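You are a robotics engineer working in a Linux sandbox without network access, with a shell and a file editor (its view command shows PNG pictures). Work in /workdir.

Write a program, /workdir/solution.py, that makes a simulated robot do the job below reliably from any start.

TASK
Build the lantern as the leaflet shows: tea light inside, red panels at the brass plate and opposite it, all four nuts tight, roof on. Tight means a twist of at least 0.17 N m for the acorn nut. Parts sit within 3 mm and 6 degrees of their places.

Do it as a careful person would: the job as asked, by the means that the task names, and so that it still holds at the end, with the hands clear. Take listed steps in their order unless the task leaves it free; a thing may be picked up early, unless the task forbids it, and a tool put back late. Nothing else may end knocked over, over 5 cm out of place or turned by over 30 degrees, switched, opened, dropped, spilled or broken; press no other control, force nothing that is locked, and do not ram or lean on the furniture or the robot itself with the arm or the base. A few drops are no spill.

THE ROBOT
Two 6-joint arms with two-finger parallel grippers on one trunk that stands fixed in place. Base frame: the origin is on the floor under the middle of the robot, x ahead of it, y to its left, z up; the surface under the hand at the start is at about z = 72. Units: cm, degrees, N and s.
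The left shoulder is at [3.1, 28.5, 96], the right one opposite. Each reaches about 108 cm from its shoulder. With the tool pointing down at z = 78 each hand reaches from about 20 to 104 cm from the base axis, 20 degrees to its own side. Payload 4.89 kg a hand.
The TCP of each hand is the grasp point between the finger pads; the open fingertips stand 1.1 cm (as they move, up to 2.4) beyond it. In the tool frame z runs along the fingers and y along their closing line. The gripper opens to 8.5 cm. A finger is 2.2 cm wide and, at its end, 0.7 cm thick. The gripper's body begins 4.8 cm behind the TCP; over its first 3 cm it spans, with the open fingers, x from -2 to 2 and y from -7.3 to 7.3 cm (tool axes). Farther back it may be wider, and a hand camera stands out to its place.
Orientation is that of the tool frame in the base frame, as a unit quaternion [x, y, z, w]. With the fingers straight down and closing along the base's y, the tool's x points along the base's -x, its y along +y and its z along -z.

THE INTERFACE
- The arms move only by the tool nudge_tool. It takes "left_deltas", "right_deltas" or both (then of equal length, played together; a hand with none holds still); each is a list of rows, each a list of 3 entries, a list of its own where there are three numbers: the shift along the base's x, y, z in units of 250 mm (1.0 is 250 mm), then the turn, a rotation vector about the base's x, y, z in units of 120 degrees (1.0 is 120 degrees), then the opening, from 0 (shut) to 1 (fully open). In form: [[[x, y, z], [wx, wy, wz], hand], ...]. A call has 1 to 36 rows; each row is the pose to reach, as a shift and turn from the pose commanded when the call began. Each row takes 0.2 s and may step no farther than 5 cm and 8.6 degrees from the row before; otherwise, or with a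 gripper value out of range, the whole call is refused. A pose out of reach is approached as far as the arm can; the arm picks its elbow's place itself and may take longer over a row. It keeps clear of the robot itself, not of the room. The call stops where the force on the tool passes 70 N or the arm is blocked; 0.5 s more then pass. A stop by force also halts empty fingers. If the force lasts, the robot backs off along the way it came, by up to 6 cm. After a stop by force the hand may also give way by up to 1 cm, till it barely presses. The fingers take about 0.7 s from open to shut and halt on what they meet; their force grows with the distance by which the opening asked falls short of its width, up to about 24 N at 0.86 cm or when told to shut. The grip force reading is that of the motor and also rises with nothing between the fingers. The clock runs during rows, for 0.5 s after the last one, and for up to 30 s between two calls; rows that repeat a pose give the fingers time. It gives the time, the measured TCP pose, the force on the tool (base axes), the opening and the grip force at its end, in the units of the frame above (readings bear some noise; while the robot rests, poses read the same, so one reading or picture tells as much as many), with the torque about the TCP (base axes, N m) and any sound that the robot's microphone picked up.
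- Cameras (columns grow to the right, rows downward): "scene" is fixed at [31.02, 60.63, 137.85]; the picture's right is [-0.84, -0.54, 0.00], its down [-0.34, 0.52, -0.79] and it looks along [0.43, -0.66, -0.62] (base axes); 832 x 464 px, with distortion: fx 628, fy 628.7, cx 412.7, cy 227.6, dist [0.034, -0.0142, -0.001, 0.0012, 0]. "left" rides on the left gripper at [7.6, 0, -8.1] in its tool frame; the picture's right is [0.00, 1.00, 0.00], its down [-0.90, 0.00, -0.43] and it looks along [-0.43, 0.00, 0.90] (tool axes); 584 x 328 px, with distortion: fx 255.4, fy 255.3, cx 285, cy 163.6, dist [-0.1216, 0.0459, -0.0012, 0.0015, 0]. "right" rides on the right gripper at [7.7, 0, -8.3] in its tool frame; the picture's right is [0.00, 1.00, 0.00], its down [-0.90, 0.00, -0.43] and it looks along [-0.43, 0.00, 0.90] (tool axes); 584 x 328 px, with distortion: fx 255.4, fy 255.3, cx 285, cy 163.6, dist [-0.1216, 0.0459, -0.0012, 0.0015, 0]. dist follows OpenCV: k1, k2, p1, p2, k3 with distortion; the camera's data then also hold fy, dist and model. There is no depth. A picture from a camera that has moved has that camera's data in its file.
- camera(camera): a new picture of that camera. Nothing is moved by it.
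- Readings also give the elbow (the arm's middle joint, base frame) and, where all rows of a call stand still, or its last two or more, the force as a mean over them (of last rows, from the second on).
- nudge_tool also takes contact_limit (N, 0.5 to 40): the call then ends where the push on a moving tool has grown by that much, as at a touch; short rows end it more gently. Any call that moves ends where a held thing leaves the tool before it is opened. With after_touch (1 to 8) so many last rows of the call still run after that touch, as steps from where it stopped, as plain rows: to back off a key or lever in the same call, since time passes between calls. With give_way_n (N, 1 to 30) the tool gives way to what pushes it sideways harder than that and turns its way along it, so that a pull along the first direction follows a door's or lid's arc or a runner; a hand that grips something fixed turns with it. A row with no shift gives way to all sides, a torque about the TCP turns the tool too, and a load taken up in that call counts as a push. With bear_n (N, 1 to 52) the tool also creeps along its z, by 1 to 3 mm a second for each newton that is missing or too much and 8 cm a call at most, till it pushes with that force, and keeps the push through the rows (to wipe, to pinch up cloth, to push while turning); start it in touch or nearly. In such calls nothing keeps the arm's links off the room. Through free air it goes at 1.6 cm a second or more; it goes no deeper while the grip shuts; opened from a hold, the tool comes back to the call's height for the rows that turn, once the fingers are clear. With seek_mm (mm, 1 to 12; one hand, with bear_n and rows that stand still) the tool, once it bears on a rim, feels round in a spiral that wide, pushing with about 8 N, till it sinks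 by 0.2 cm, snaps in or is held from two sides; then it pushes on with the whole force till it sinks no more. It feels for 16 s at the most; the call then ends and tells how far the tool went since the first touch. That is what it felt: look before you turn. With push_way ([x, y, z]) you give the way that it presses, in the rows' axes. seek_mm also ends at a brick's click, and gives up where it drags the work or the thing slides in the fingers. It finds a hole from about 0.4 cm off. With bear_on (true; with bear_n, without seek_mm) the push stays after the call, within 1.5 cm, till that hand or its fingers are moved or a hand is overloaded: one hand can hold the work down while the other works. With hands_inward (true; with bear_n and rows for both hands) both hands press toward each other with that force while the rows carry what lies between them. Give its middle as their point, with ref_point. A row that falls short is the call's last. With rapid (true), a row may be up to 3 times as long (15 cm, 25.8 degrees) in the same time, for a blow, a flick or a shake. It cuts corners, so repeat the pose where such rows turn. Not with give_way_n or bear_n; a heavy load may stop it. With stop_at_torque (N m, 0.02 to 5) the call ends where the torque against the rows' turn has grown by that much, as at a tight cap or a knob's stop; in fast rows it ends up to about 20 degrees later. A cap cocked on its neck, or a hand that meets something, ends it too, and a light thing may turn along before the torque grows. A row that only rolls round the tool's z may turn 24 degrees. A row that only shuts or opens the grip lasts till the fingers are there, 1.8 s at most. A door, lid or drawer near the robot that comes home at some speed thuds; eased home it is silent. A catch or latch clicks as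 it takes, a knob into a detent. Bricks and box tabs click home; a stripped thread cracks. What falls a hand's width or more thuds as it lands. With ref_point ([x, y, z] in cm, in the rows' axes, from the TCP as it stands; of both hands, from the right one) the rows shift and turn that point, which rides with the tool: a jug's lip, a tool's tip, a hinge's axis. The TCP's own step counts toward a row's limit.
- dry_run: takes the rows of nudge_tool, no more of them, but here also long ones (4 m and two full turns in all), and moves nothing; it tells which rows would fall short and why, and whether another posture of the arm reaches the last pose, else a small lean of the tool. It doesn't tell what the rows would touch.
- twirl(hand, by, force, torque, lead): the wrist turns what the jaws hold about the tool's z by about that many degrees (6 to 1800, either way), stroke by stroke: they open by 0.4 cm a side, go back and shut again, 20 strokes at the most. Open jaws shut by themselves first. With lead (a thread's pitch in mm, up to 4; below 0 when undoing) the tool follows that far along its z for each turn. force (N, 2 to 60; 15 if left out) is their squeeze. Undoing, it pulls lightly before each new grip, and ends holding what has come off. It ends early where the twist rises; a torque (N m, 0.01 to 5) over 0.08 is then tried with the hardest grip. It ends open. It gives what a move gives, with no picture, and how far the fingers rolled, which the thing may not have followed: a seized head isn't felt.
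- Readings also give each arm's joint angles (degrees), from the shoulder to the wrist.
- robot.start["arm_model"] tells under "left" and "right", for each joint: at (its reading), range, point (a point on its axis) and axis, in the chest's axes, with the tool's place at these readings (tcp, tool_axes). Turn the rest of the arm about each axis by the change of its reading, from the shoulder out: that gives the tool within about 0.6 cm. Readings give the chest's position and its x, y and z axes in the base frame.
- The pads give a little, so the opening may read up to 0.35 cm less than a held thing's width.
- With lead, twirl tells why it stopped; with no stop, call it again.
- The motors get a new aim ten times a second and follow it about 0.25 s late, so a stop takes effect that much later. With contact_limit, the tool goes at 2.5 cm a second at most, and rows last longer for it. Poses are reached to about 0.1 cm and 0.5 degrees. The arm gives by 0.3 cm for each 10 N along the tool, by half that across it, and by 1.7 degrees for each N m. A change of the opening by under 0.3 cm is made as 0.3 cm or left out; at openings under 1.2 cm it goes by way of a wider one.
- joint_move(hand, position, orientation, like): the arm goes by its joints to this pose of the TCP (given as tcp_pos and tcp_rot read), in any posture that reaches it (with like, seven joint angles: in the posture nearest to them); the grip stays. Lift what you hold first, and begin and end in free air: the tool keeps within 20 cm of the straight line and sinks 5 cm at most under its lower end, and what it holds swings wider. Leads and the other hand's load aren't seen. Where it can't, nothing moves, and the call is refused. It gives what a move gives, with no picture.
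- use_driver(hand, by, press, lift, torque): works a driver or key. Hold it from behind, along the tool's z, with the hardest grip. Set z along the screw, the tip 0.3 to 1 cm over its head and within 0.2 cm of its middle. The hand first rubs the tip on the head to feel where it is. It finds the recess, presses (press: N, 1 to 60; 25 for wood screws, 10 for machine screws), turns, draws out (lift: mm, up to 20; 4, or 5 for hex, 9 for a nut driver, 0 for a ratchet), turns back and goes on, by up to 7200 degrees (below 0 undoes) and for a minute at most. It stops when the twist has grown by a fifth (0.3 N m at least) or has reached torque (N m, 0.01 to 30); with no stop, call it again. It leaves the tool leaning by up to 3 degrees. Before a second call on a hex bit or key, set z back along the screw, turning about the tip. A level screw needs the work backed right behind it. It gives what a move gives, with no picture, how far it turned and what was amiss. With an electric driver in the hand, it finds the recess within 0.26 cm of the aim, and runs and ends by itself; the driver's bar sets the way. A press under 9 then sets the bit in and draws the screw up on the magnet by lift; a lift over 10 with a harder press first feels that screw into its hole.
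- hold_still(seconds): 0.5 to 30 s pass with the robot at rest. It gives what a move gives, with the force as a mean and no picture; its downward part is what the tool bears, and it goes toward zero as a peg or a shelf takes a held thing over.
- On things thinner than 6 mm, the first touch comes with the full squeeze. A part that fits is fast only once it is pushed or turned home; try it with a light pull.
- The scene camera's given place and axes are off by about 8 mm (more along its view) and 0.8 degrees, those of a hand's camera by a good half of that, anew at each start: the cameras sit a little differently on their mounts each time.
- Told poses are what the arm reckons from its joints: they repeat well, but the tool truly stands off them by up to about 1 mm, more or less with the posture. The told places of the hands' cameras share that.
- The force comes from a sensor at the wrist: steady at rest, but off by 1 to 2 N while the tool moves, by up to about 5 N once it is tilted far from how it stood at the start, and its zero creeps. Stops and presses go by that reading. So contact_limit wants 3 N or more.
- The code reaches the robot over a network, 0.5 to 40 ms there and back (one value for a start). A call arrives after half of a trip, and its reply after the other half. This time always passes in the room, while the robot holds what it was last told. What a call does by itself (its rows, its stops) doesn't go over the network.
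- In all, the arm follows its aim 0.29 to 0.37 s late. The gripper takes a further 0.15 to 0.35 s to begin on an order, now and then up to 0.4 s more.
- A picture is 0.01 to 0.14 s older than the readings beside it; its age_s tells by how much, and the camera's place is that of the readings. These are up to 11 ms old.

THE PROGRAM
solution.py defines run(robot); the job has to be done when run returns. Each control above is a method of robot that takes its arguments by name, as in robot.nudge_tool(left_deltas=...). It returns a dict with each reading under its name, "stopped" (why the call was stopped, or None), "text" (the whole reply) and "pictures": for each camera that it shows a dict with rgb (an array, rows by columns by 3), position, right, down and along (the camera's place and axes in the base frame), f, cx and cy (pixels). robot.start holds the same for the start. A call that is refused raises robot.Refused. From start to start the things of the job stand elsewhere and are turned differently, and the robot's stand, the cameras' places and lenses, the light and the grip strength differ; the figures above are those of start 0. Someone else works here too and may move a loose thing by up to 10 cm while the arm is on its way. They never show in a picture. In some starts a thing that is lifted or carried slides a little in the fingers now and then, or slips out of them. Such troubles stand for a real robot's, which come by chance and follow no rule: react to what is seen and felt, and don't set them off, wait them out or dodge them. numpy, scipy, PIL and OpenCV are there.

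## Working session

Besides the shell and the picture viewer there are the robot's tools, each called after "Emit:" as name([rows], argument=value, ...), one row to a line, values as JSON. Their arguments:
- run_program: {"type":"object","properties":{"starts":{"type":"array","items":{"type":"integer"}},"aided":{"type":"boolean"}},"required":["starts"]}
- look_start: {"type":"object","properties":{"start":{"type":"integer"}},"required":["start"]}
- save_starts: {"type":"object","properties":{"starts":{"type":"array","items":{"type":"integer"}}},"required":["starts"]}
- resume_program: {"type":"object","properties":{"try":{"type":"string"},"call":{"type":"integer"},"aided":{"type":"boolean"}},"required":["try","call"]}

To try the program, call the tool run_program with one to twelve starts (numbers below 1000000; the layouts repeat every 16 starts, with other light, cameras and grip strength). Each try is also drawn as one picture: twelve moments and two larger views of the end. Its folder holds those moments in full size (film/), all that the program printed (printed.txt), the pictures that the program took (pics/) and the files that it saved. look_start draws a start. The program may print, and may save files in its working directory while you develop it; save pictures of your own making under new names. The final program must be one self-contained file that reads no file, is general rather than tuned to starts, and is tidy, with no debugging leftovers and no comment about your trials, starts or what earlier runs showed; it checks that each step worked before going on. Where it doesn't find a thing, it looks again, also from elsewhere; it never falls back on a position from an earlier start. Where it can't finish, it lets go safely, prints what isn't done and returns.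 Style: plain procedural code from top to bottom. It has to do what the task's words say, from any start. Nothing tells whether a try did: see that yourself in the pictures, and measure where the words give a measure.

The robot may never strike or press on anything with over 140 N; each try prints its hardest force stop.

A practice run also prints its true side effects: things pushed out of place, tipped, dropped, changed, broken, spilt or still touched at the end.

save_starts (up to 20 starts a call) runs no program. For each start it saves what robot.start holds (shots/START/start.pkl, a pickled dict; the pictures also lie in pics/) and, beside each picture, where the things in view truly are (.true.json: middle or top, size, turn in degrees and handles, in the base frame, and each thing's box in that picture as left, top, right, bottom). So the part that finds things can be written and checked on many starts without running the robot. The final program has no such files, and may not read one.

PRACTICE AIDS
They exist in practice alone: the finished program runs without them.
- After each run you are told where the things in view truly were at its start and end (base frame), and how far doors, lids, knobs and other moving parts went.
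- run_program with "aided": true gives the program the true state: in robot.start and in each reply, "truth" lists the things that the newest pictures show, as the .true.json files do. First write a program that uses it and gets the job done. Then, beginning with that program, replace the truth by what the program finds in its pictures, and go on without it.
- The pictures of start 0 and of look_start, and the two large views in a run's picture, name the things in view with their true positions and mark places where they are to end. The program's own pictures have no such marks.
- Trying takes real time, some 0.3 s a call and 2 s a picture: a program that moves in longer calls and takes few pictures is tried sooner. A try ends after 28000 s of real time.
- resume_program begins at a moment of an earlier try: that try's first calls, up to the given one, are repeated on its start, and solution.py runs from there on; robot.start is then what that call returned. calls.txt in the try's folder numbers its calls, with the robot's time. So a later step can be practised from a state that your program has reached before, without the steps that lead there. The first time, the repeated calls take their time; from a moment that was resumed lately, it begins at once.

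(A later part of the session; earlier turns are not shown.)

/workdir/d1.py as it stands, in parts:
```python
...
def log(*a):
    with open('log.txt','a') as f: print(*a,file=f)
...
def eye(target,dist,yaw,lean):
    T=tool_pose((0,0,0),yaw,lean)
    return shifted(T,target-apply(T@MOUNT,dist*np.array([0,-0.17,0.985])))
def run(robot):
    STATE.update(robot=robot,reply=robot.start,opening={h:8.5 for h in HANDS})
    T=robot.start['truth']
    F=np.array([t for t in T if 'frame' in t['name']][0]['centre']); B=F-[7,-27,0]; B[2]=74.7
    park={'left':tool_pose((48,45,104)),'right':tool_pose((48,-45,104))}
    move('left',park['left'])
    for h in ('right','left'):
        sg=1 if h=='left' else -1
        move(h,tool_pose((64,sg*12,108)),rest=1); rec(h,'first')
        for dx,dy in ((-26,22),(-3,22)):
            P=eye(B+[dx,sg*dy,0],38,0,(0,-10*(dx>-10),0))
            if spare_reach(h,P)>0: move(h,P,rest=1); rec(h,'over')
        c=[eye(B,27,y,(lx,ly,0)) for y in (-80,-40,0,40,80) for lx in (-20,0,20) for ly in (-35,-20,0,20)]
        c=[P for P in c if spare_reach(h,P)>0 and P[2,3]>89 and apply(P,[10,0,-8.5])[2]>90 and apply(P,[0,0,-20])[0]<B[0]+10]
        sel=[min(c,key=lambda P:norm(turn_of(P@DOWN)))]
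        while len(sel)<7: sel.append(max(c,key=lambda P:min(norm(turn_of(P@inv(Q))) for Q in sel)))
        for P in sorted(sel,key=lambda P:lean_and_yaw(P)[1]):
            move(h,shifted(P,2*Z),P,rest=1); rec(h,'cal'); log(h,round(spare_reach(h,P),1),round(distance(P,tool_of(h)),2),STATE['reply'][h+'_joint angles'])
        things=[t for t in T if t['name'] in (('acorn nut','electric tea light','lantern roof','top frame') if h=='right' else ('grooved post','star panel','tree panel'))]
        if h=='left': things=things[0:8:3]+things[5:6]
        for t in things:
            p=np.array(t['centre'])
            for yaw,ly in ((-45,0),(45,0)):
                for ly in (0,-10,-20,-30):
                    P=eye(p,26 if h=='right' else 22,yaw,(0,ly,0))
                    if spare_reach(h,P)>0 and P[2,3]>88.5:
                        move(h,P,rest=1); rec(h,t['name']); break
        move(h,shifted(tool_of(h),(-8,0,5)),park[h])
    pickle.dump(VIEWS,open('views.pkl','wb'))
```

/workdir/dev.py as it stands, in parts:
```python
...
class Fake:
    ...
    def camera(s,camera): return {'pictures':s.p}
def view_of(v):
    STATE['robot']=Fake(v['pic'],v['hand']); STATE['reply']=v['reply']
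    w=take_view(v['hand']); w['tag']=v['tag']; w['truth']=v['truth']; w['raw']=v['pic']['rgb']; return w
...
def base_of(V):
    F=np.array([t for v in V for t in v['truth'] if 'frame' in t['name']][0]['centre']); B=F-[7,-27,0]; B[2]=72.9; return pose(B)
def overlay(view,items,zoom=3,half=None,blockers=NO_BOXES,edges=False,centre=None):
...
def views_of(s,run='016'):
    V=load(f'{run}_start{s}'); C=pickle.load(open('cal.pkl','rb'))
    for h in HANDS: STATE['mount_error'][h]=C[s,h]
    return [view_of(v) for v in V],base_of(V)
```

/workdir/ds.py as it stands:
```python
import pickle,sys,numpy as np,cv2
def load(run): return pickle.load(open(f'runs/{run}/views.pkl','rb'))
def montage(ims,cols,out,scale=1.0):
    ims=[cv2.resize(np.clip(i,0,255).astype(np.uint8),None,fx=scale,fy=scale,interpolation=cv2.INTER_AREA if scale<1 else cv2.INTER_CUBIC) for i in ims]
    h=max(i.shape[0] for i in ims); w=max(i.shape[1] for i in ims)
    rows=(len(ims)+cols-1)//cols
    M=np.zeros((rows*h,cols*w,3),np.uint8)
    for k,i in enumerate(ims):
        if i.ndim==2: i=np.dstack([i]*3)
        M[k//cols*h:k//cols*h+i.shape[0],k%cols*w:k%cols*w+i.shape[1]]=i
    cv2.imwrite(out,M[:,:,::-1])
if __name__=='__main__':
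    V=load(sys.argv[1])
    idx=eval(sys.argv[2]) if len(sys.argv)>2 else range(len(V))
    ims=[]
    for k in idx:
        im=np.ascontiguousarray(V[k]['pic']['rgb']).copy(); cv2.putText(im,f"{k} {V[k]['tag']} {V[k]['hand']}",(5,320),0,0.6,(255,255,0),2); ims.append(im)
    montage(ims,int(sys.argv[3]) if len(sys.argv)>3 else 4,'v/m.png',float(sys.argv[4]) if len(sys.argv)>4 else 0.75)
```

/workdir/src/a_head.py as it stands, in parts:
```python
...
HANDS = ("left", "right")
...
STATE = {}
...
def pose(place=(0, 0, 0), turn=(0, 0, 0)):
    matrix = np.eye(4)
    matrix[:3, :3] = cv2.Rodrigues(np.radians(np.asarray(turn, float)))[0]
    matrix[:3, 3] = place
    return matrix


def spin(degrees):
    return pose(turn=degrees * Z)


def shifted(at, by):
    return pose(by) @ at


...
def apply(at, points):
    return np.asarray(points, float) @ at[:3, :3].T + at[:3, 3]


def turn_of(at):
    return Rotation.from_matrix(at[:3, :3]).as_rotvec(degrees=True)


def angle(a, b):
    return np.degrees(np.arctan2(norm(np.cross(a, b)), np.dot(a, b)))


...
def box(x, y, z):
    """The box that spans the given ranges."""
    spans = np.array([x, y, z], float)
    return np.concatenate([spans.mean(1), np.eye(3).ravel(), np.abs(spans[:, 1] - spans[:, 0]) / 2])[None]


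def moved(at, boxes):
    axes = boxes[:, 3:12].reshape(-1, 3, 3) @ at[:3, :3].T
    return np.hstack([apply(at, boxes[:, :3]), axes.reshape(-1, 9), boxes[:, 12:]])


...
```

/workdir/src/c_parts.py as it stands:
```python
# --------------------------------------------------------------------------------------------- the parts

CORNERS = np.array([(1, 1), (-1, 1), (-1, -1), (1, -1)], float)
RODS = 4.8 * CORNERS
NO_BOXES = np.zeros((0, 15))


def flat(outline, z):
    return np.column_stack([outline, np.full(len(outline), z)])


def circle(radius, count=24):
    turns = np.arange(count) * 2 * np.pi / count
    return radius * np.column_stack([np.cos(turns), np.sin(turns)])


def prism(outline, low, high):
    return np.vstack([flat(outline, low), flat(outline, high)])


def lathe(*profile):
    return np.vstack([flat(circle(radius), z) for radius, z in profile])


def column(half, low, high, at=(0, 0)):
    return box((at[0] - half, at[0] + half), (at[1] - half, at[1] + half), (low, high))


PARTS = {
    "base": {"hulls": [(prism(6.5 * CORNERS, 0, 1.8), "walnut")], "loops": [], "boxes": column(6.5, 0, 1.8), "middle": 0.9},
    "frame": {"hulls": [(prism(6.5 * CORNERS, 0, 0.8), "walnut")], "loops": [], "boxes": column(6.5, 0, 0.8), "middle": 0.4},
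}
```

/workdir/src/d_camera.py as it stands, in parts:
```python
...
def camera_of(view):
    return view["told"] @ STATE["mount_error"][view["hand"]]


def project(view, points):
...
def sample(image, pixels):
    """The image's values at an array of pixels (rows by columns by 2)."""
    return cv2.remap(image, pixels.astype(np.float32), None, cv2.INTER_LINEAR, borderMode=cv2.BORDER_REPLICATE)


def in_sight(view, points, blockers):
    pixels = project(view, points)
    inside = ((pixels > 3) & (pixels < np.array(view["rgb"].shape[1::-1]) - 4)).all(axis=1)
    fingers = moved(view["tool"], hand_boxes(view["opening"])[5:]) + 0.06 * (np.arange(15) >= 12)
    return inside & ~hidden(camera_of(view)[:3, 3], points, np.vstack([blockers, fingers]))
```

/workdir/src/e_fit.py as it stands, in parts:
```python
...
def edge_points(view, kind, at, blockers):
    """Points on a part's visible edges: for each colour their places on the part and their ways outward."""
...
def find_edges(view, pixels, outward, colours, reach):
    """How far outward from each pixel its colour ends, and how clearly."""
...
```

View /workdir/v/m.png

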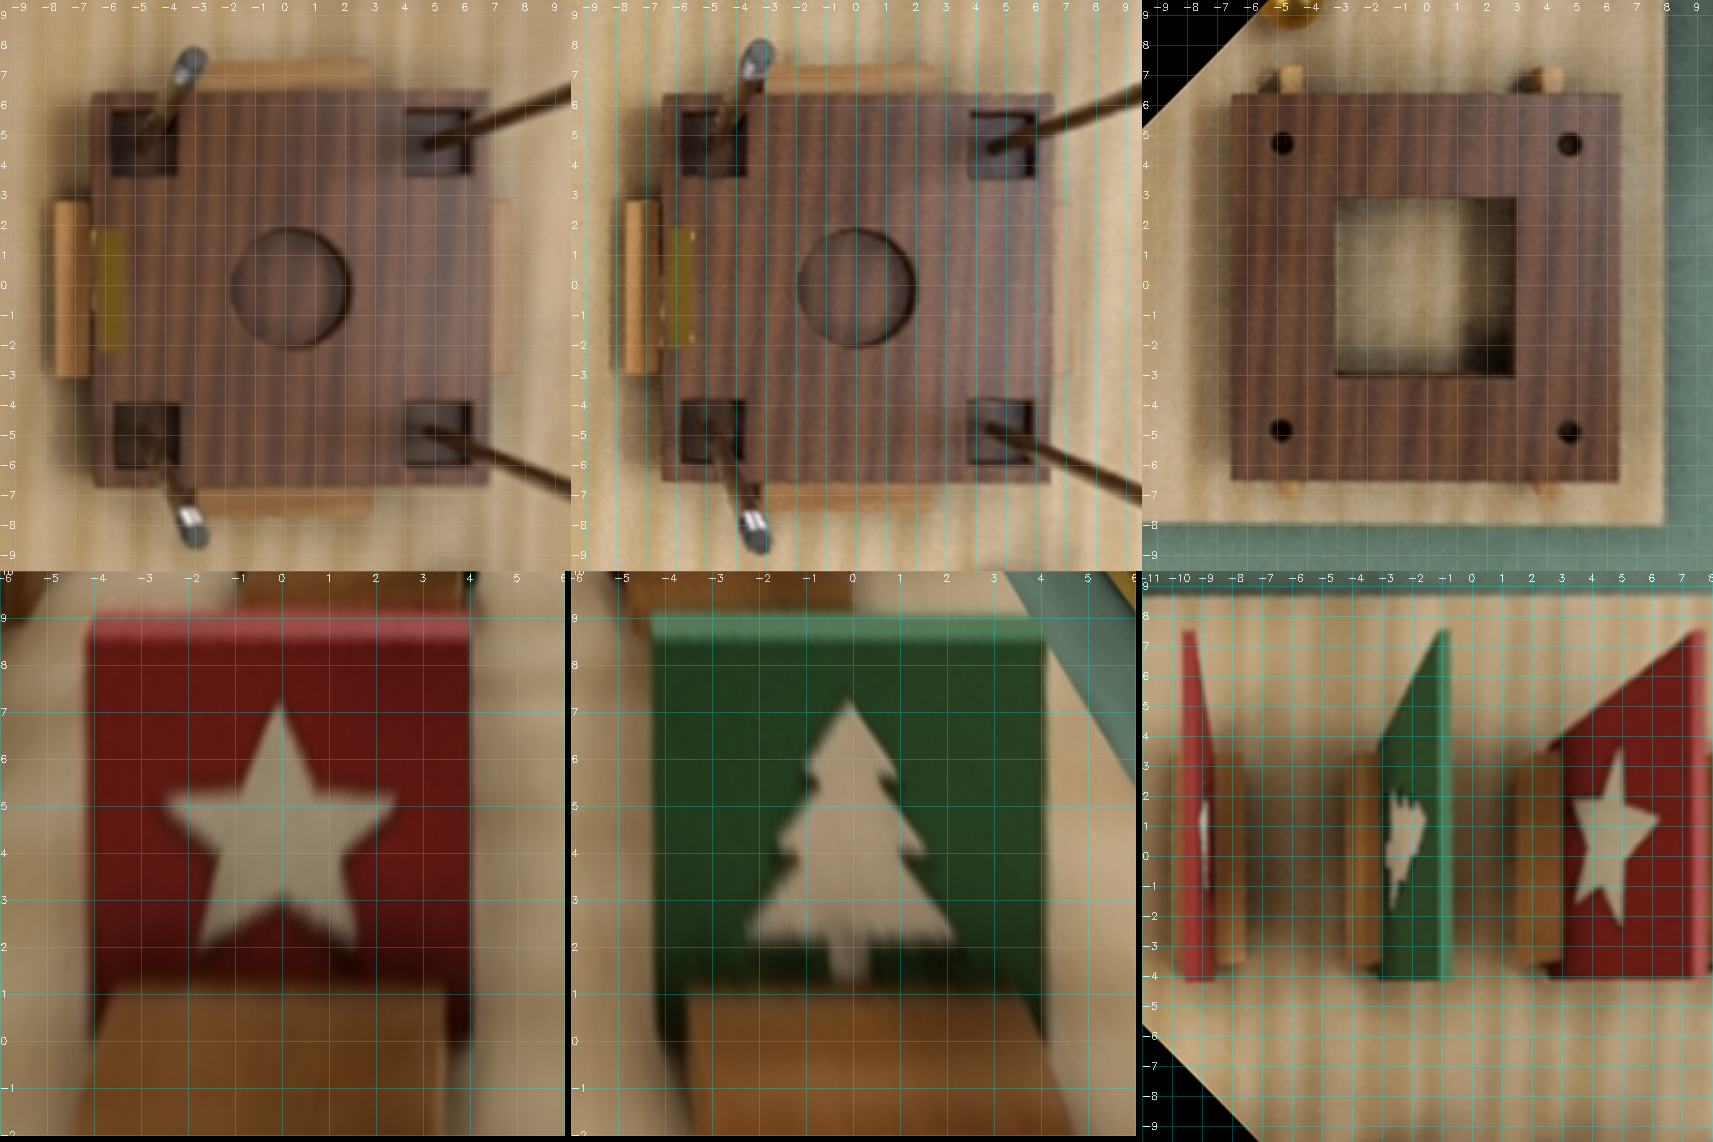

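```bash
cd /workdir && cat >> dev.py <<'EOF'
def crop(view,p,size,out=200):
    c=project(view,np.array([p],float))[0]; d=apply(inv(camera_of(view)),p)[2]
    half=size/2*255/d; z=out/2/half
    return cv2.warpAffine(np.ascontiguousarray(view['raw']),np.array([[z,0,(half-c[0])*z],[0,z,(half-c[1])*z]]),(out,out),flags=cv2.INTER_CUBIC)
def things_of(W):
    T=[]
    for w in W:
        for t in w['truth']:
            if 'centre' in t and not any(t['name']==u['name'] and norm(np.subtract(t['centre'],u['centre']))<.5 for u in T): T.append(t)
    return T
def best_views(W,p,n):
    ok=[w for w in W if in_sight(w,np.array([p],float)+1.3*np.vstack([np.eye(3),-np.eye(3)]),NO_BOXES).all()]
    return sorted(ok,key=lambda w:norm(camera_of(w)[:3,3]-p))[:n]
EOF
cat > t4.py <<'EOF'
exec(open('dev.py').read())
ims=[]
for s,sel in ((0,lambda t:'nut' in t['name'] and (t['tilt']>5 or t['centre'][0]>81)),(13,lambda t:'nut' in t['name'] and t['tilt']>5),(8,lambda t:'nut' in t['name'] and t['tilt']>5),(4,lambda t:'tea' in t['name'] or 'roof' in t['name']),(7,lambda t:'roof' in t['name'])):
    W,B=views_of(s)
    for t in things_of(W):
        if sel(t):
            print(s,t)
            p=np.array(t['centre']); vs=best_views(W,p,16)
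            vs=vs[:4]+sorted(vs[4:],key=lambda w:-angle(camera_of(w)[:3,3]-p,Z))[:5]
            ims+=[crop(w,p,max(t['size'])*1.7,190) for w in vs]+[np.zeros((190,190,3))]*(9-len(vs))
montage(ims,9,'v/m.png')
EOF
python3 t4.py
```

```text
0 {'name': 'acorn nut', 'centre': [60.3, -13.3, 73.2], 'size': [2.4, 2.4, 2.4], 'yaw': 13.0, 'tilt': 90, 'foot_top_z': [71.7, 74.6]}
0 {'name': 'acorn nut', 'centre': [82.0, -9.4, 74.1], 'size': [2.4, 2.4, 2.4], 'yaw': -36.0, 'tilt': 0, 'foot_top_z': [72.9, 75.3]}
0 {'name': 'acorn nut', 'centre': [94.2, -8.5, 73.1], 'size': [2.4, 2.4, 2.4], 'yaw': 103.0, 'tilt': 123, 'foot_top_z': [71.3, 75.0]}
13 {'name': 'acorn nut', 'centre': [89.0, -5.3, 73.2], 'size': [2.4, 2.4, 2.4], 'yaw': 101.0, 'tilt': 90, 'foot_top_z': [71.7, 74.6]}
8 {'name': 'acorn nut', 'centre': [99.3, -4.5, 73.1], 'size': [2.4, 2.4, 2.4], 'yaw': 60.0, 'tilt': 123, 'foot_top_z': [71.1, 75.2]}
4 {'name': 'electric tea light', 'centre': [57.9, -17.9, 74.4], 'size': [3.7, 3.7, 3.7], 'yaw': 32.0, 'tilt': 25, 'foot_top_z': [71.7, 77.2]}
4 {'name': 'lantern roof', 'centre': [57.0, -28.5, 75.1], 'size': [7.0, 7.0, 5.0], 'yaw': -164.0, 'tilt': 10, 'foot_top_z': [71.8, 78.3]}
7 {'name': 'lantern roof', 'centre': [68.0, -14.6, 75.2], 'size': [7.0, 7.0, 5.0], 'yaw': -89.0, 'tilt': 17, 'foot_top_z': [71.8, 78.7]}
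```

View /workdir/v/m.png

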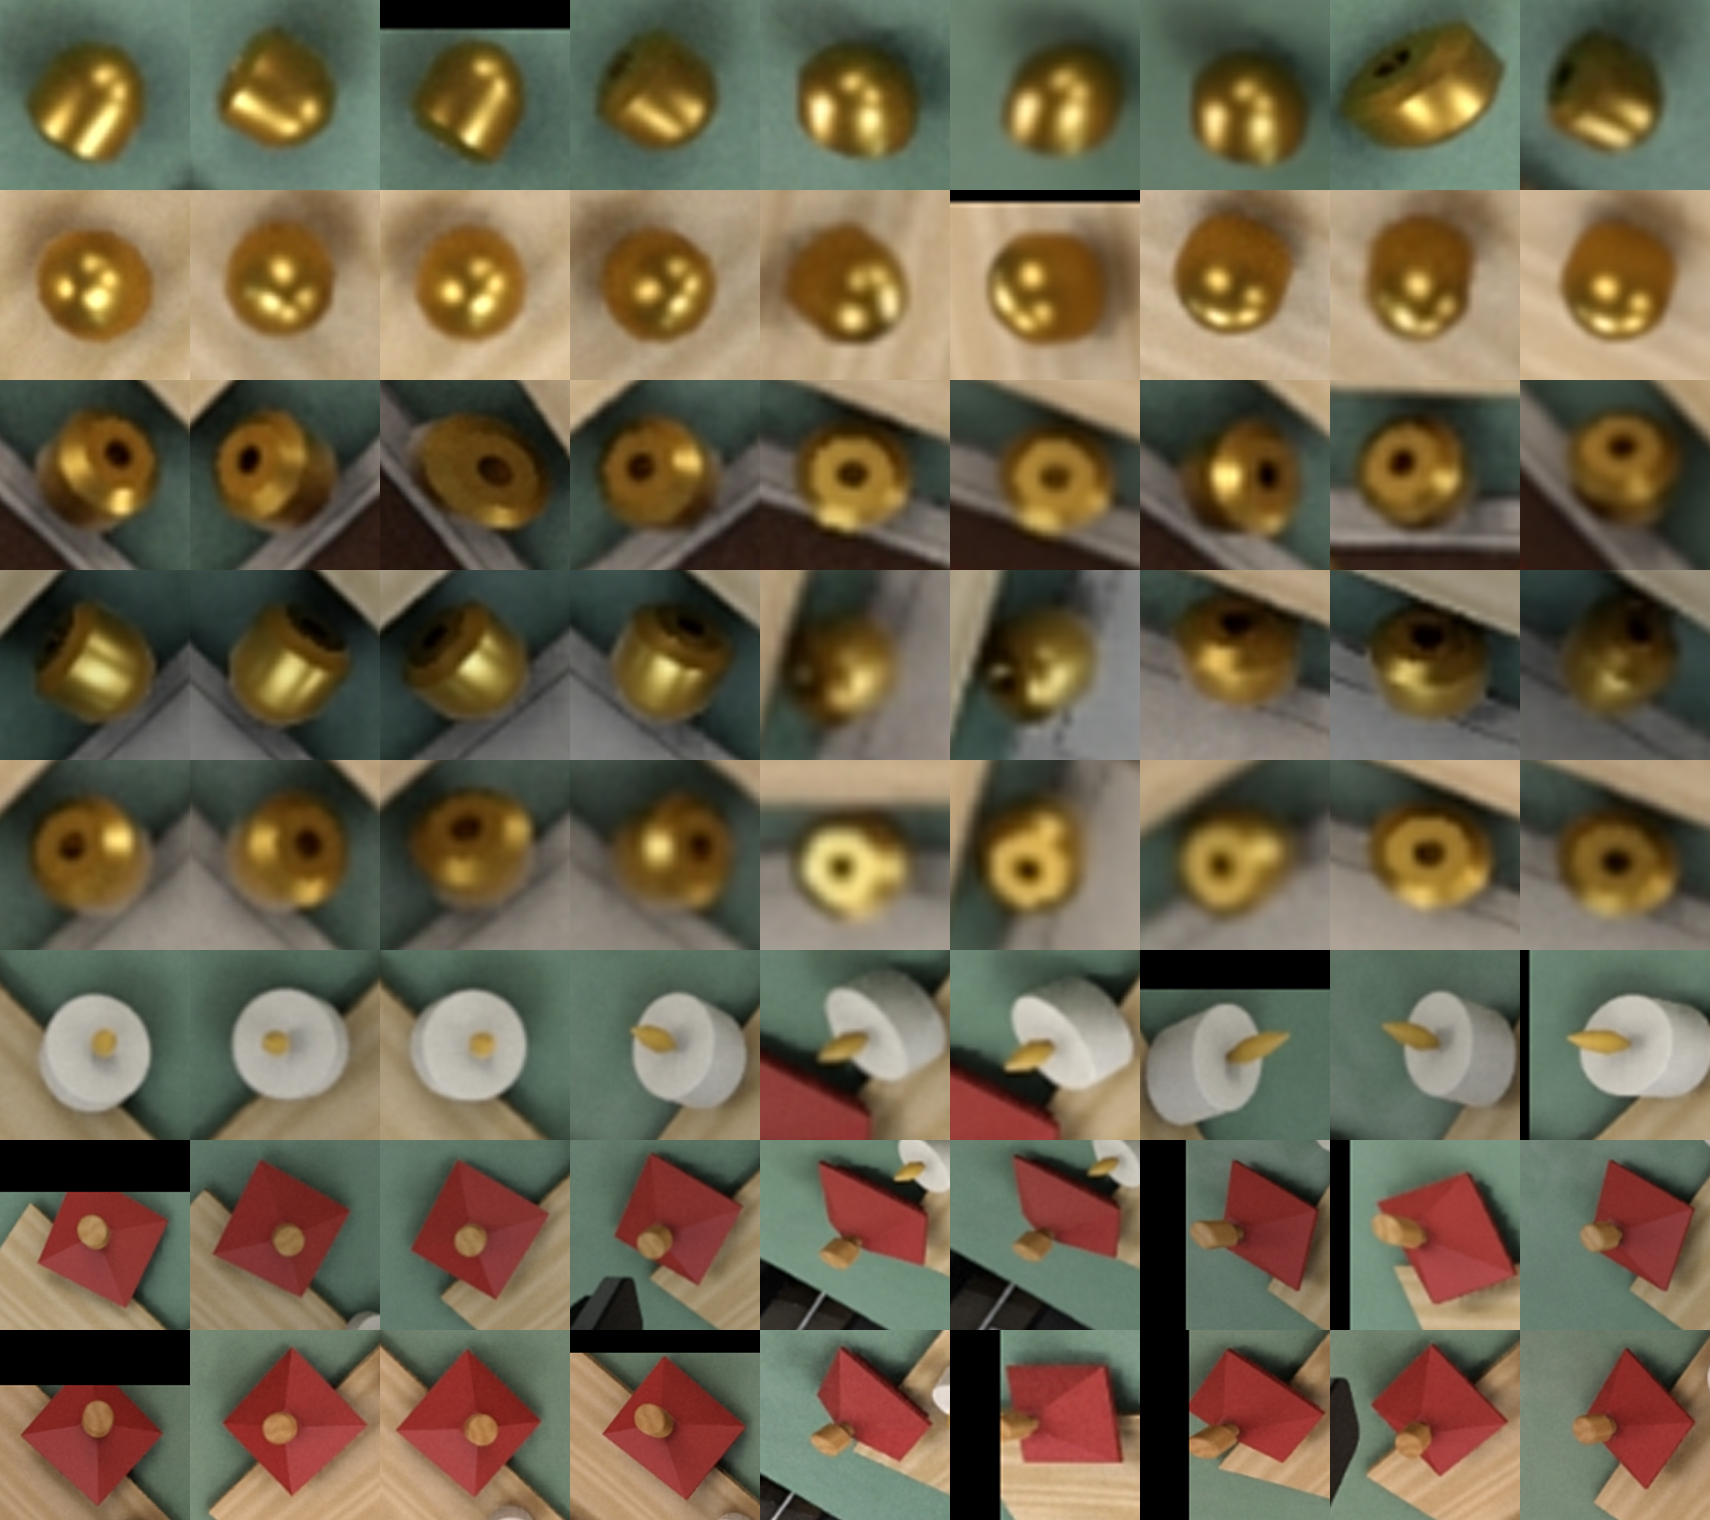

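```bash
cd /workdir && cat > t5.py <<'EOF'
exec(open('dev.py').read())
M={'acorn nut':('gold',lathe((.8,0),(1.2,.4),(1.2,1.4),(.9,2.1),(.2,2.4)),1.2),
'electric tea light':('white',lathe((1.85,0),(1.85,1.8)),1.85),
'grooved post':('wood',prism(CORNERS,0,9.6),4.8),
'star panel':('red',prism(CORNERS*(4.15,.15),7.4,8.9),4.45),'tree panel':('green',prism(CORNERS*(4.15,.15),7.4,8.9),4.45),
'lantern roof':('roof',prism(3.3*CORNERS,.6,.8),2.5),'top frame':('walnut',prism(CORNERS*(6.5,1.5)+(0,4.8),0,.8),.4)}
D={}
for s in (0,4,8,12,13,7):
    W,B=views_of(s); T=things_of(W)
    for h in HANDS:
        P=apply(B,[[x,y,0] for x in np.arange(-10.5,14,1) for y in (-10,10)])
        w=[w for w in W if w['hand']==h][0]; white=np.median(sample(w['rgb'],project(w,P)[None])[0],axis=0)
        for w in W:
            if w['hand']!=h or w['tag'] in ('first','over'): continue
            L=np.log((w['rgb']+6)/(white+6)); F=np.dstack([L[...,0]-L[...,1],L[...,1]-L[...,2],L[...,1]])
            def add(c,V):
                if not in_sight(w,V,NO_BOXES).all(): return
                m=np.zeros(F.shape[:2],np.uint8); cv2.fillConvexPoly(m,cv2.convexHull(project(w,V).round().astype(np.int32)),1)
                D.setdefault(c,[]).append(F[cv2.erode(m,np.ones((5,5)))>0][::3])
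            for t in T:
                if t['name'] in M and (t['tilt']==0 or 'nut' in t['name']):
                    c,V,mid=M[t['name']]
                    if c=='gold': V=V*.9+[0,0,.12]
                    add(c,apply(pose(t['centre'],t['yaw']*Z),V-mid*Z))
            add('walnut',apply(B,flat(CORNERS*(3,3.5),1.8))); add('brass',apply(B,flat(CORNERS*(.5,2)+(-5.95,0),1.8)))
            for y in (-9.2,9.5): add('board',apply(B,flat(CORNERS*(10,1.2)+(1,y),0)))
            add('table',apply(B,flat(CORNERS*(4,8)+(-17,5),-.9))); add('table',apply(B,flat(CORNERS*(.9,3)+(17.6,0),-.9)))
            add('leaflet',apply(B,[[20.5,-3,1],[20.5,3,1],[21.5,3,3],[21.5,-3,3]]))
pickle.dump(D,open('colours.pkl','wb'))
ims=[]
for c,v in D.items():
    v=np.vstack(v); print(c,len(v),'a',np.percentile(v[:,0],[2,10,50,90,98]),'b',np.percentile(v[:,1],[2,10,50,90,98]),'l',np.percentile(v[:,2],[2,10,50,90,98]))
    row=[]
    for i,j,rx,ry in ((0,1,(-1,1.8),(-.6,2.2)),(2,1,(-2.4,.6),(-.6,2.2))):
        H=np.histogram2d(v[:,j],v[:,i],bins=280,range=[ry,rx])[0][::-1]; im=np.dstack([np.log1p(H)/np.log1p(H.max())*255]*3).astype(np.uint8).copy()
        for g in np.arange(-2,2.1,.5):
            col=(90,90,0) if g else (255,0,0)
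            x=int((g-rx[0])/(rx[1]-rx[0])*280); y=int((ry[1]-g)/(ry[1]-ry[0])*280); im[:,x:x+1 if 0<=x else x]|=np.array(col,np.uint8); im[y:y+1 if 0<=y else y]|=np.array(col,np.uint8)
        cv2.putText(im,c+(' a-b' if i==0 else ' l-b'),(4,14),0,.5,(0,255,255),1); ims.append(im)
montage(ims,6,'v/m.png')
EOF
python3 t5.py
```

```text
walnut 161114 a [-0.01  0.04  0.16  0.25  0.3 ] b [-0.2  -0.17 -0.05  0.08  0.14] l [-1.61 -1.02 -0.69 -0.41 -0.27]
gold 38034 a [-0.03  0.03  0.15  0.3   0.32] b [0.19 0.37 0.81 1.15 1.23] l [-1.06 -0.84 -0.53  0.03  0.26]
brass 8556 a [-0.12  0.03  0.12  0.17  0.2 ] b [-0.    0.24  0.53  0.75  0.8 ] l [-0.86 -0.73 -0.44  0.14  0.43]
table 90602 a [-0.35 -0.34 -0.32 -0.3  -0.26] b [-0.13 -0.12 -0.1  -0.08 -0.06] l [-0.58 -0.41 -0.23 -0.13 -0.09]
leaflet 20749 a [-0.09 -0.08 -0.07 -0.06 -0.05] b [-0.18 -0.17 -0.15 -0.14 -0.12] l [-0.43 -0.22 -0.06  0.07  0.16]
white 22927 a [-0.12 -0.11 -0.1  -0.04  0.09] b [-0.21 -0.2  -0.19 -0.07  0.46] l [-0.3  -0.13  0.18  0.34  0.41]
wood 159869 a [0.04 0.1  0.26 0.4  0.53] b [0.   0.11 0.4  0.59 0.79] l [-2.19 -1.49 -0.72 -0.17 -0.01]
board 119198 a [-0.06 -0.01  0.    0.03  0.19] b [-0.12 -0.04  0.01  0.08  0.35] l [-1.25 -0.25 -0.03  0.1   0.16]
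green 18430 a [-0.66 -0.64 -0.59 -0.25  0.02] b [-0.13  0.05  0.29  0.37  0.39] l [-1.72 -1.02 -0.8  -0.34 -0.19]
red 11140 a [0.27 0.56 0.95 1.06 1.09] b [-0.19 -0.16 -0.05  0.02  0.09] l [-1.82 -1.72 -1.46 -0.74 -0.45]
roof 22523 a [0.13 0.62 0.8  0.94 0.97] b [-0.25 -0.23 -0.17 -0.02  0.3 ] l [-1.31 -1.19 -0.95 -0.69 -0.11]
```

View /workdir/v/m.png

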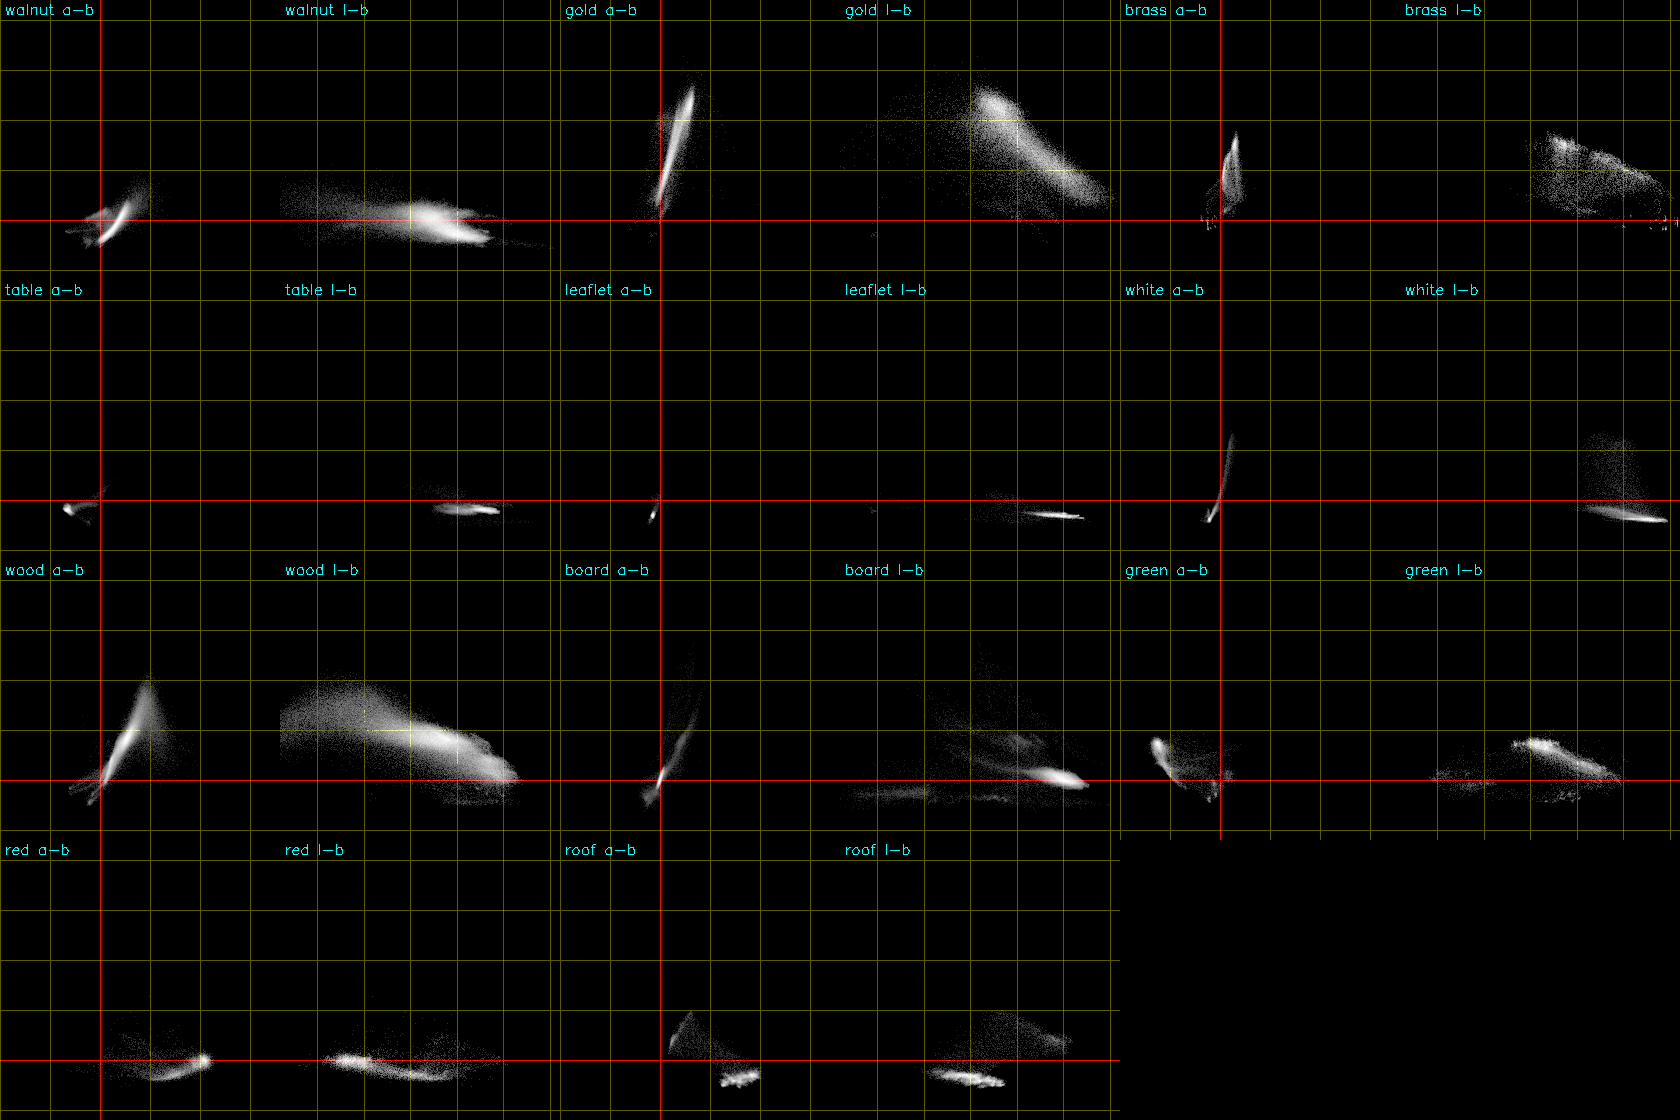

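```bash
cd /workdir && python3 - <<'EOF'
s=open('src/d_camera.py').read()
s+='''def ramp(values, zero, one):
    return np.clip((values - zero) / (one - zero), 0, 1)


def colour_map(view, colour):
    """How much each pixel looks like a colour, judged against the pine board in the same camera."""
    if colour not in view["maps"]:
        red, green, blue = np.log((view["rgb"] + 6) / (STATE["pine"][view["hand"]] + 6)).transpose(2, 0, 1)
        warm, yellow = red - green, green - blue
        rules = {
            "walnut": [(green, -0.15, -0.45), (warm - 0.6 * yellow, 0.0, 0.1), (yellow, 0.35, 0.2), (warm, 0.55, 0.4)],
            "wood": [(warm + yellow, 0.1, 0.4), (yellow, 0.05, 0.25), (yellow - 2 * warm, 0.4, 0.15)],
            "brass": [(yellow - 1.6 * warm, 0.1, 0.35), (yellow, 0.05, 0.3), (warm, -0.25, -0.12)],
            "amber": [(yellow, 0.1, 0.45), (warm, -0.2, -0.05)],
            "white": [(yellow, -0.02, -0.1), (warm, -0.25, -0.15), (warm, 0.03, -0.03), (green, -0.75, -0.45)],
            "red": [(warm - yellow, 0.3, 0.65)],
            "green": [(yellow - warm, 0.35, 0.65), (warm, -0.15, -0.35), (yellow, -0.05, 0.1)],
            "steel": [(warm + yellow, -0.08, -0.22), (warm, -0.3, -0.22)],
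            "dark": [(green, -0.8, -1.6)],
        }
        view["maps"][colour] = np.prod([ramp(*rule) for rule in rules[colour]], axis=0).astype(np.float32)
    return view["maps"][colour]


'''
open('src/d_camera.py','w').write(s)
s=open('src/c_parts.py').read()
s=s[:s.index('PARTS = {')]+'''def panel(colour, half_motif):
    motif = np.array(half_motif + [(-x, z) for x, z in half_motif[::-1] if x])
    loops = [(np.insert(motif, 1, 0.15 * side, axis=1), side * Y, colour, -1) for side in (-1, 1)]
    return {"hulls": [(prism(CORNERS * (4.15, 0.15), 0, 8.9), colour)], "loops": loops, "middle": 4.45,
            "boxes": box((-4.15, 4.15), (-0.15, 0.15), (0, 8.9))}


# Each part has convex hulls and flat loops whose edges can be seen, boxes that enclose it and a middle height.
# A loop has the way that it faces and a colour, which lies inside it (1) or around it (-1).
PARTS = {
    "base": {"hulls": [(prism(6.5 * CORNERS, 0, 1.8), "walnut")]
             + [(prism(rod + circle(0.3, 12), 11.3, 12.3), "steel") for rod in RODS],
             "loops": [], "middle": 0.9, "boxes": column(6.5, 0, 1.8)},
    "tea light": {"hulls": [(lathe((1.85, 0), (1.85, 1.8)), "white"), (lathe((0.25, 2), (0.4, 2.7), (0.08, 3.7)), "amber")],
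                  "loops": [], "middle": 1.0, "boxes": np.vstack([column(1.6, 0, 1.8), column(0.35, 1.8, 3.7)])},
    "post": {"hulls": [(prism(CORNERS, 0, 9.6), "wood")], "middle": 4.8, "boxes": column(1, 0, 9.6),
             "loops": [(flat(circle(0.4), 9.6), Z, "dark", 1), (flat(circle(0.4), 0), -Z, "dark", 1)]},
    "red panel": panel("red", [(0, 7.3), (0.72, 5.33), (2.65, 5.25), (1.25, 3.95), (1.7, 1.95), (0, 3.05)]),
    "green panel": panel("green", [(0, 7.3), (1.0, 5.6), (0.6, 5.6), (1.6, 3.95), (1.1, 3.95), (2.3, 2.15),
                                   (0.45, 2.15), (0.45, 1.3)]),
    "frame": {"hulls": [(prism(6.5 * CORNERS, 0, 0.8), "walnut")], "middle": 0.4,
              "loops": [(flat(3 * CORNERS, z), side * Z, "walnut", -1) for z in (0, 0.8) for side in (-1, 1)]
              + [(flat(rod + circle(0.4), z), side * Z, "dark", 1) for rod in RODS for z, side in ((0, -1), (0.8, 1))],
              "boxes": np.vstack([moved(spin(turn), box((3, 6.5), (-6.5, 6.5), (0, 0.8))) for turn in (0, 90, 180, 270)])},
    "nut": {"hulls": [(lathe((0.8, 0), (1.2, 0.4), (1.2, 1.4), (1.05, 1.85), (0.7, 2.2), (0.2, 2.4)), "brass")],
            "loops": [(flat(circle(0.33), 0), -Z, "dark", 1)], "middle": 1.2, "boxes": column(1.0, 0.05, 2.2)},
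    "roof": {"hulls": [(np.vstack([prism(3.5 * CORNERS, 0.5, 0.8), flat(0.4 * CORNERS, 3)]), "red"),
                       (lathe((0.9, 3.5), (0.9, 5)), "wood")], "loops": [], "middle": 1.5,
             "boxes": np.vstack([column(2.9, 0, 0.5), column(3.5, 0.5, 0.8), column(2, 0.8, 1.8), column(0.75, 1.8, 5)])},
}


'''
open('src/c_parts.py','w').write(s)
EOF
cat >> dev.py <<'EOF'
KIND={'acorn nut':('nut',1.2),'electric tea light':('tea light',1.85),'grooved post':('post',4.8),'star panel':('red panel',4.45),'tree panel':('green panel',4.45),'lantern roof':('roof',2.5),'top frame':('frame',.4),'lantern base':('base',6.15)}
def true_pose(t): return pose(t['centre'],t['yaw']*Z)@pose(-KIND[t['name']][1]*Z)
def set_pine(W,B):
    STATE['pine']={}
    for h in HANDS:
        P=apply(B,[[x,y,0] for x in np.arange(-10.5,14,1) for y in (-10,10)])
        w=[w for w in W if w['hand']==h][0]; STATE['pine'][h]=np.median(sample(w['rgb'],project(w,P)[None])[0],axis=0)
CLEATS=np.vstack([moved(spin(t),box((6.5,7.8),(-3.1,3.1),(0,1.15))) for t in (0,90,180,270)]+[column(.3,1.8,11,r) for r in RODS])
EOF
cat > t3.py <<'EOF'
exec(open('dev.py').read())
CAL={}
full=PARTS['base']['hulls']
for name,hulls in (('plain',full[:1]),('tips',full)):
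  PARTS['base']['hulls']=hulls; E=[]
  for s in (0,4,8,12,13,7):
    V=load(f'016_start{s}'); B=base_of(V); A=[view_of(v) for v in V]
    STATE['mount_error']={h:np.eye(4) for h in HANDS}; set_pine(A,B)
    for h in HANDS:
        W=[w for w in A if w['hand']==h and w['tag'] in('cal',)]
        at,q=fit('base',shifted(B,(.5,.5,0)),W,play=(2,2,1,.1,.1,5),reaches=(16,12,9,6),mount=True)
        at,q=fit('base',at,W,moved(at,CLEATS),play=(2,2,1,.1,.1,5),reaches=(16,12,9,6,4,3,2,2),mount=True)
        M=STATE['mount_error'][h]; E.append([*(at[:3,3]-B[:3,3]),turn_of(at)[2]])
        if name=='tips': print(s,h,round(q,2),at[:3,3]-B[:3,3],turn_of(at)[2:],M[:3,3],turn_of(M))
        CAL[s,h]=M
        if (s,h)==(4,'right'): montage([overlay(w,[('base',at)],2,110,moved(at,CLEATS),edges=True) for w in W],4,'v/m.png')
  print(name,np.mean(E,0),np.std(E,0))
pickle.dump(CAL,open('cal.pkl','wb'))
EOF
python3 t3.py
```

```text
plain [ 0.06 -0.04 -0.02 -0.18] [0.04 0.04 0.04 0.29]
0 left 0.75 [ 0.04 -0.03 -0.03] [-0.31] [ 0.33  0.37 -1.32] [ 0.   -0.58  0.3 ]
0 right 0.78 [ 0.03 -0.09 -0.  ] [-0.23] [0.34 0.08 0.69] [ 0.41 -0.02 -0.25]
4 left 0.76 [ 0.06  0.02 -0.01] [-0.12] [-0.3   0.29  0.32] [-0.09 -0.21  0.38]
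4 right 0.75 [-0.02  0.01 -0.02] [-0.15] [ 0.13  0.04 -0.34] [ 0.08  0.08 -0.03]
8 left 0.74 [ 0.    0.01 -0.03] [-0.15] [ 0.25  0.17 -0.21] [0.48 0.49 0.12]
8 right 0.7 [ 0.07 -0.07 -0.08] [-0.23] [-0.15  0.01 -0.68] [ 0.1  -0.26  0.15]
12 left 0.76 [-0.   -0.03 -0.07] [-0.09] [0.24 0.19 0.8 ] [-0.23 -0.16 -0.09]
12 right 0.72 [ 0.05 -0.07 -0.06] [-0.27] [-0.04 -0.03 -0.28] [ 0.27 -0.16  0.17]
13 left 0.76 [ 0.07 -0.05 -0.03] [-0.15] [ 0.07  0.53 -0.37] [ 0.52  0.43 -0.05]
13 right 0.77 [ 0.09 -0.    0.07] [-0.19] [-0.23  0.28 -1.1 ] [ 0.09 -0.28  0.31]
7 left 0.76 [ 0.11 -0.1   0.02] [-0.14] [0.36 0.27 0.46] [ 0.2  -0.03 -0.44]
7 right 0.73 [ 0.08 -0.   -0.03] [-0.26] [ 0.6  -0.31 -0.08] [-0.08 -0.47  0.14]
tips [ 0.05 -0.03 -0.02 -0.19] [0.04 0.04 0.04 0.06]
```

View /workdir/v/m.png

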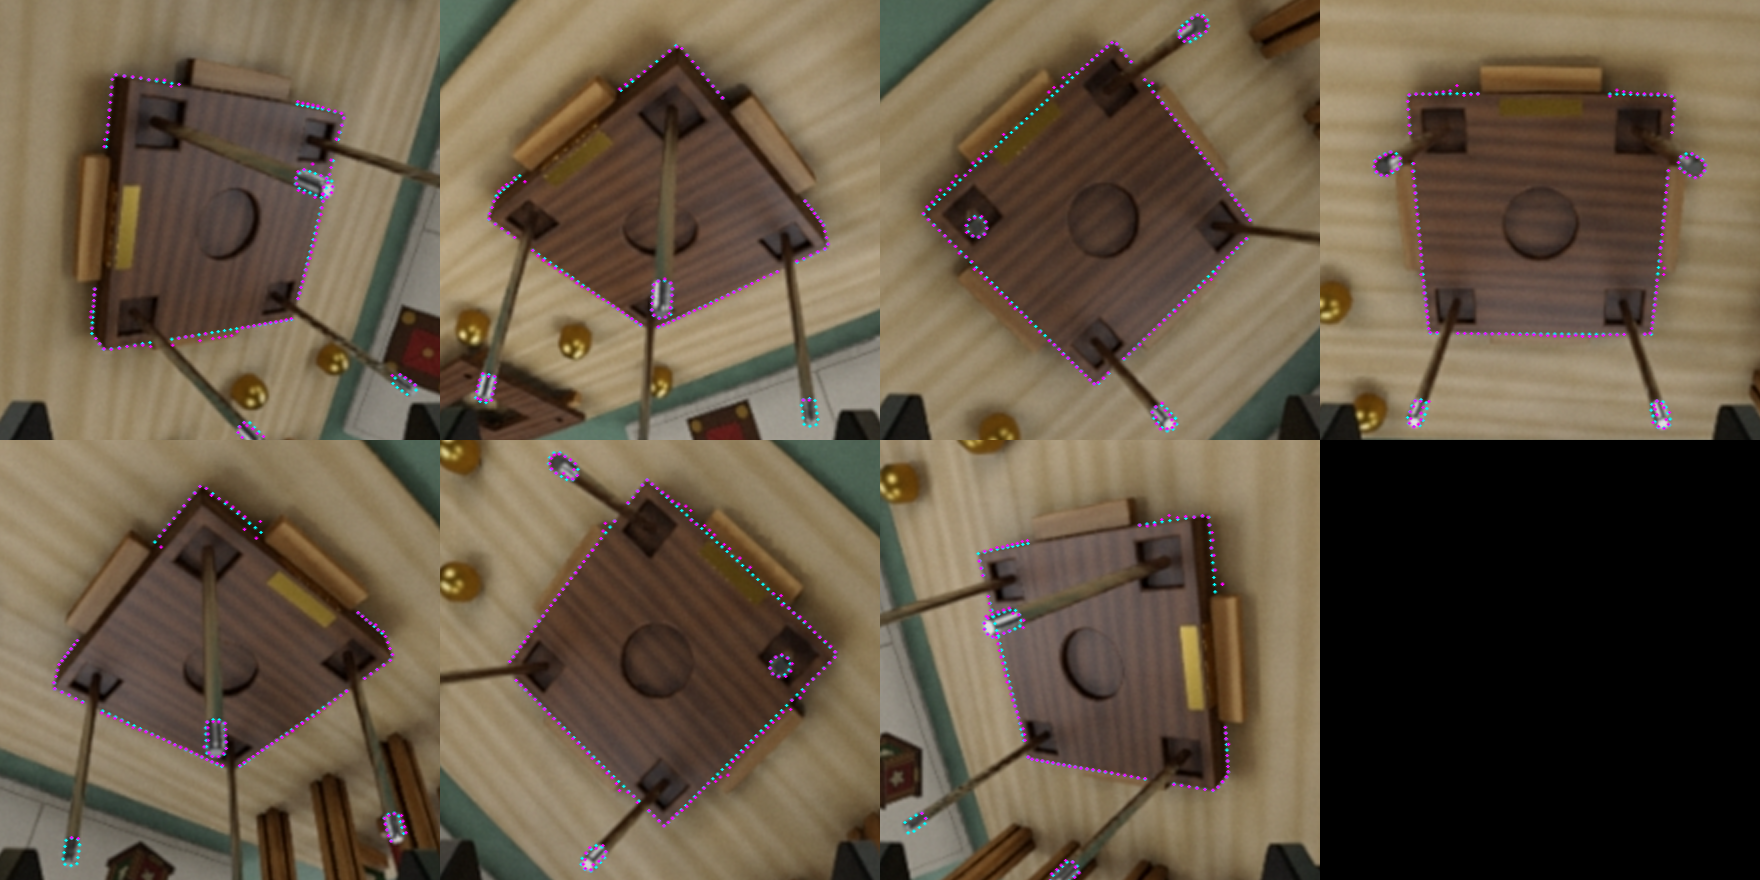

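```bash
cd /workdir && cat > t4.py <<'EOF'
exec(open('dev.py').read())
R={}; ims={}; E={}
for s in (0,8,12,13,7,4):
    W,B=views_of(s); set_pine(W,B); T=[t for t in things_of(W) if t['name'] in KIND]
    for t in T:
        kind=KIND[t['name']][0]
        if t['tilt'] or kind=='base': continue
        blk=np.vstack([moved(B,CLEATS)]+[moved(true_pose(u),PARTS[KIND[u['name']][0]]['boxes']) for u in T if u is not t]+[moved(B,box((x-1.3,x+1.3),(23,30),(0,1.3))) for x in (-7,-1,5,11)])
        g=true_pose(t); vs=best_views(W,np.array(t['centre']),12)
        at,q=fit(kind,g,vs,blk,play=(1,1,.001,.001,.001,5))
        d=inv(g)@at; E.setdefault(kind,[]).append([*(at-g)[:2,3],turn_of(d)[2],q,t['centre'][1]-B[1,3]])
        for w in vs:
            P,O,C=edge_points(w,kind,at,blk)
            if not len(P): continue
            o,cl=find_edges(w,project(w,apply(at,P)),O,C,4); dist=apply(inv(camera_of(w)),apply(at,P))[:,2]
            for p,oo,c,cc,dd in zip(P,o,cl,C,dist):
                if c>.3: R.setdefault((kind,cc,round(p[2]*4)/4 if kind in('nut','tea light','roof') else round(p[2]/3)*3 if kind!='frame' else round(abs(p[:2]).max())),[]).append(oo*dd/255)
        if s==8 and len(ims.setdefault(kind,[]))<4:
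            for w in (vs[0],vs[1],*sorted(vs[2:],key=lambda w:-angle(camera_of(w)[:3,3]-at[:3,3],Z))[:2]):
                ims[kind].append(cv2.resize(overlay(w,[(kind,at)],4,None,blk,edges=False),(220,220),interpolation=cv2.INTER_AREA))
for k in sorted(R):
    if len(R[k])>25: print(*k,len(R[k]),round(np.median(R[k]),3),end=' | ')
print()
for k,e in E.items(): print(k,np.mean(e,0),np.std(e,0))
montage(sum(ims.values(),[]),8,'v/m.png')
EOF
python3 t4.py
```

```text
frame dark 5 2079 -0.029 | frame walnut 3 6024 0.0 | frame walnut 6 8309 -0.004 | green panel green 0 455 -0.055 | green panel green 3 2870 -0.05 | green panel green 6 2995 -0.094 | green panel green 9 4319 -0.033 | nut brass 0.5 2095 -0.011 | nut brass 0.75 130 -0.044 | nut brass 1.0 117 -0.023 | nut brass 1.25 63 -0.031 | nut brass 1.5 666 -0.037 | nut brass 2.25 71 -0.085 | post dark 9 2167 -0.049 | post wood 0 4591 -0.04 | post wood 3 3434 -0.039 | post wood 6 3278 -0.028 | post wood 9 4030 -0.037 | red panel red 0 582 -0.023 | red panel red 3 2577 0.0 | red panel red 6 3105 -0.053 | red panel red 9 3913 -0.004 | roof red 0.5 1253 -0.008 | roof red 0.75 1533 0.041 | roof wood 3.5 289 -0.049 | roof wood 4.5 27 0.0 | roof wood 5.0 252 -0.103 | tea light amber 2.5 29 0.042 | tea light amber 2.75 96 0.0 | tea light amber 3.75 30 -0.05 | tea light white 0.0 680 -0.074 | tea light white 0.75 27 -0.007 | tea light white 1.5 36 -0.006 | tea light white 1.75 1199 0.024 | 
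tea light [ -0.01  -0.05   0.14   0.84 -19.5 ] [0.03 0.04 0.33 0.04 2.28]
post [ 0.05 -0.04 -0.02  0.7  15.  ] [0.03 0.04 0.61 0.05 0.  ]
red panel [ 0.08 -0.03 -0.13  0.73 26.5 ] [0.05 0.05 0.18 0.04 0.  ]
green panel [ 0.06 -0.07  0.43  0.66 26.5 ] [0.05 0.05 0.62 0.05 0.  ]
frame [ -0.03  -0.06  -0.17   0.79 -27.  ] [0.04 0.04 0.03 0.02 0.  ]
roof [  0.    -0.12  -0.06   0.8  -30.05] [0.05 0.03 0.42 0.03 1.14]
nut [ -0.01  -0.03   0.05   0.87 -13.66] [0.04 0.05 0.34 0.03 2.13]
```

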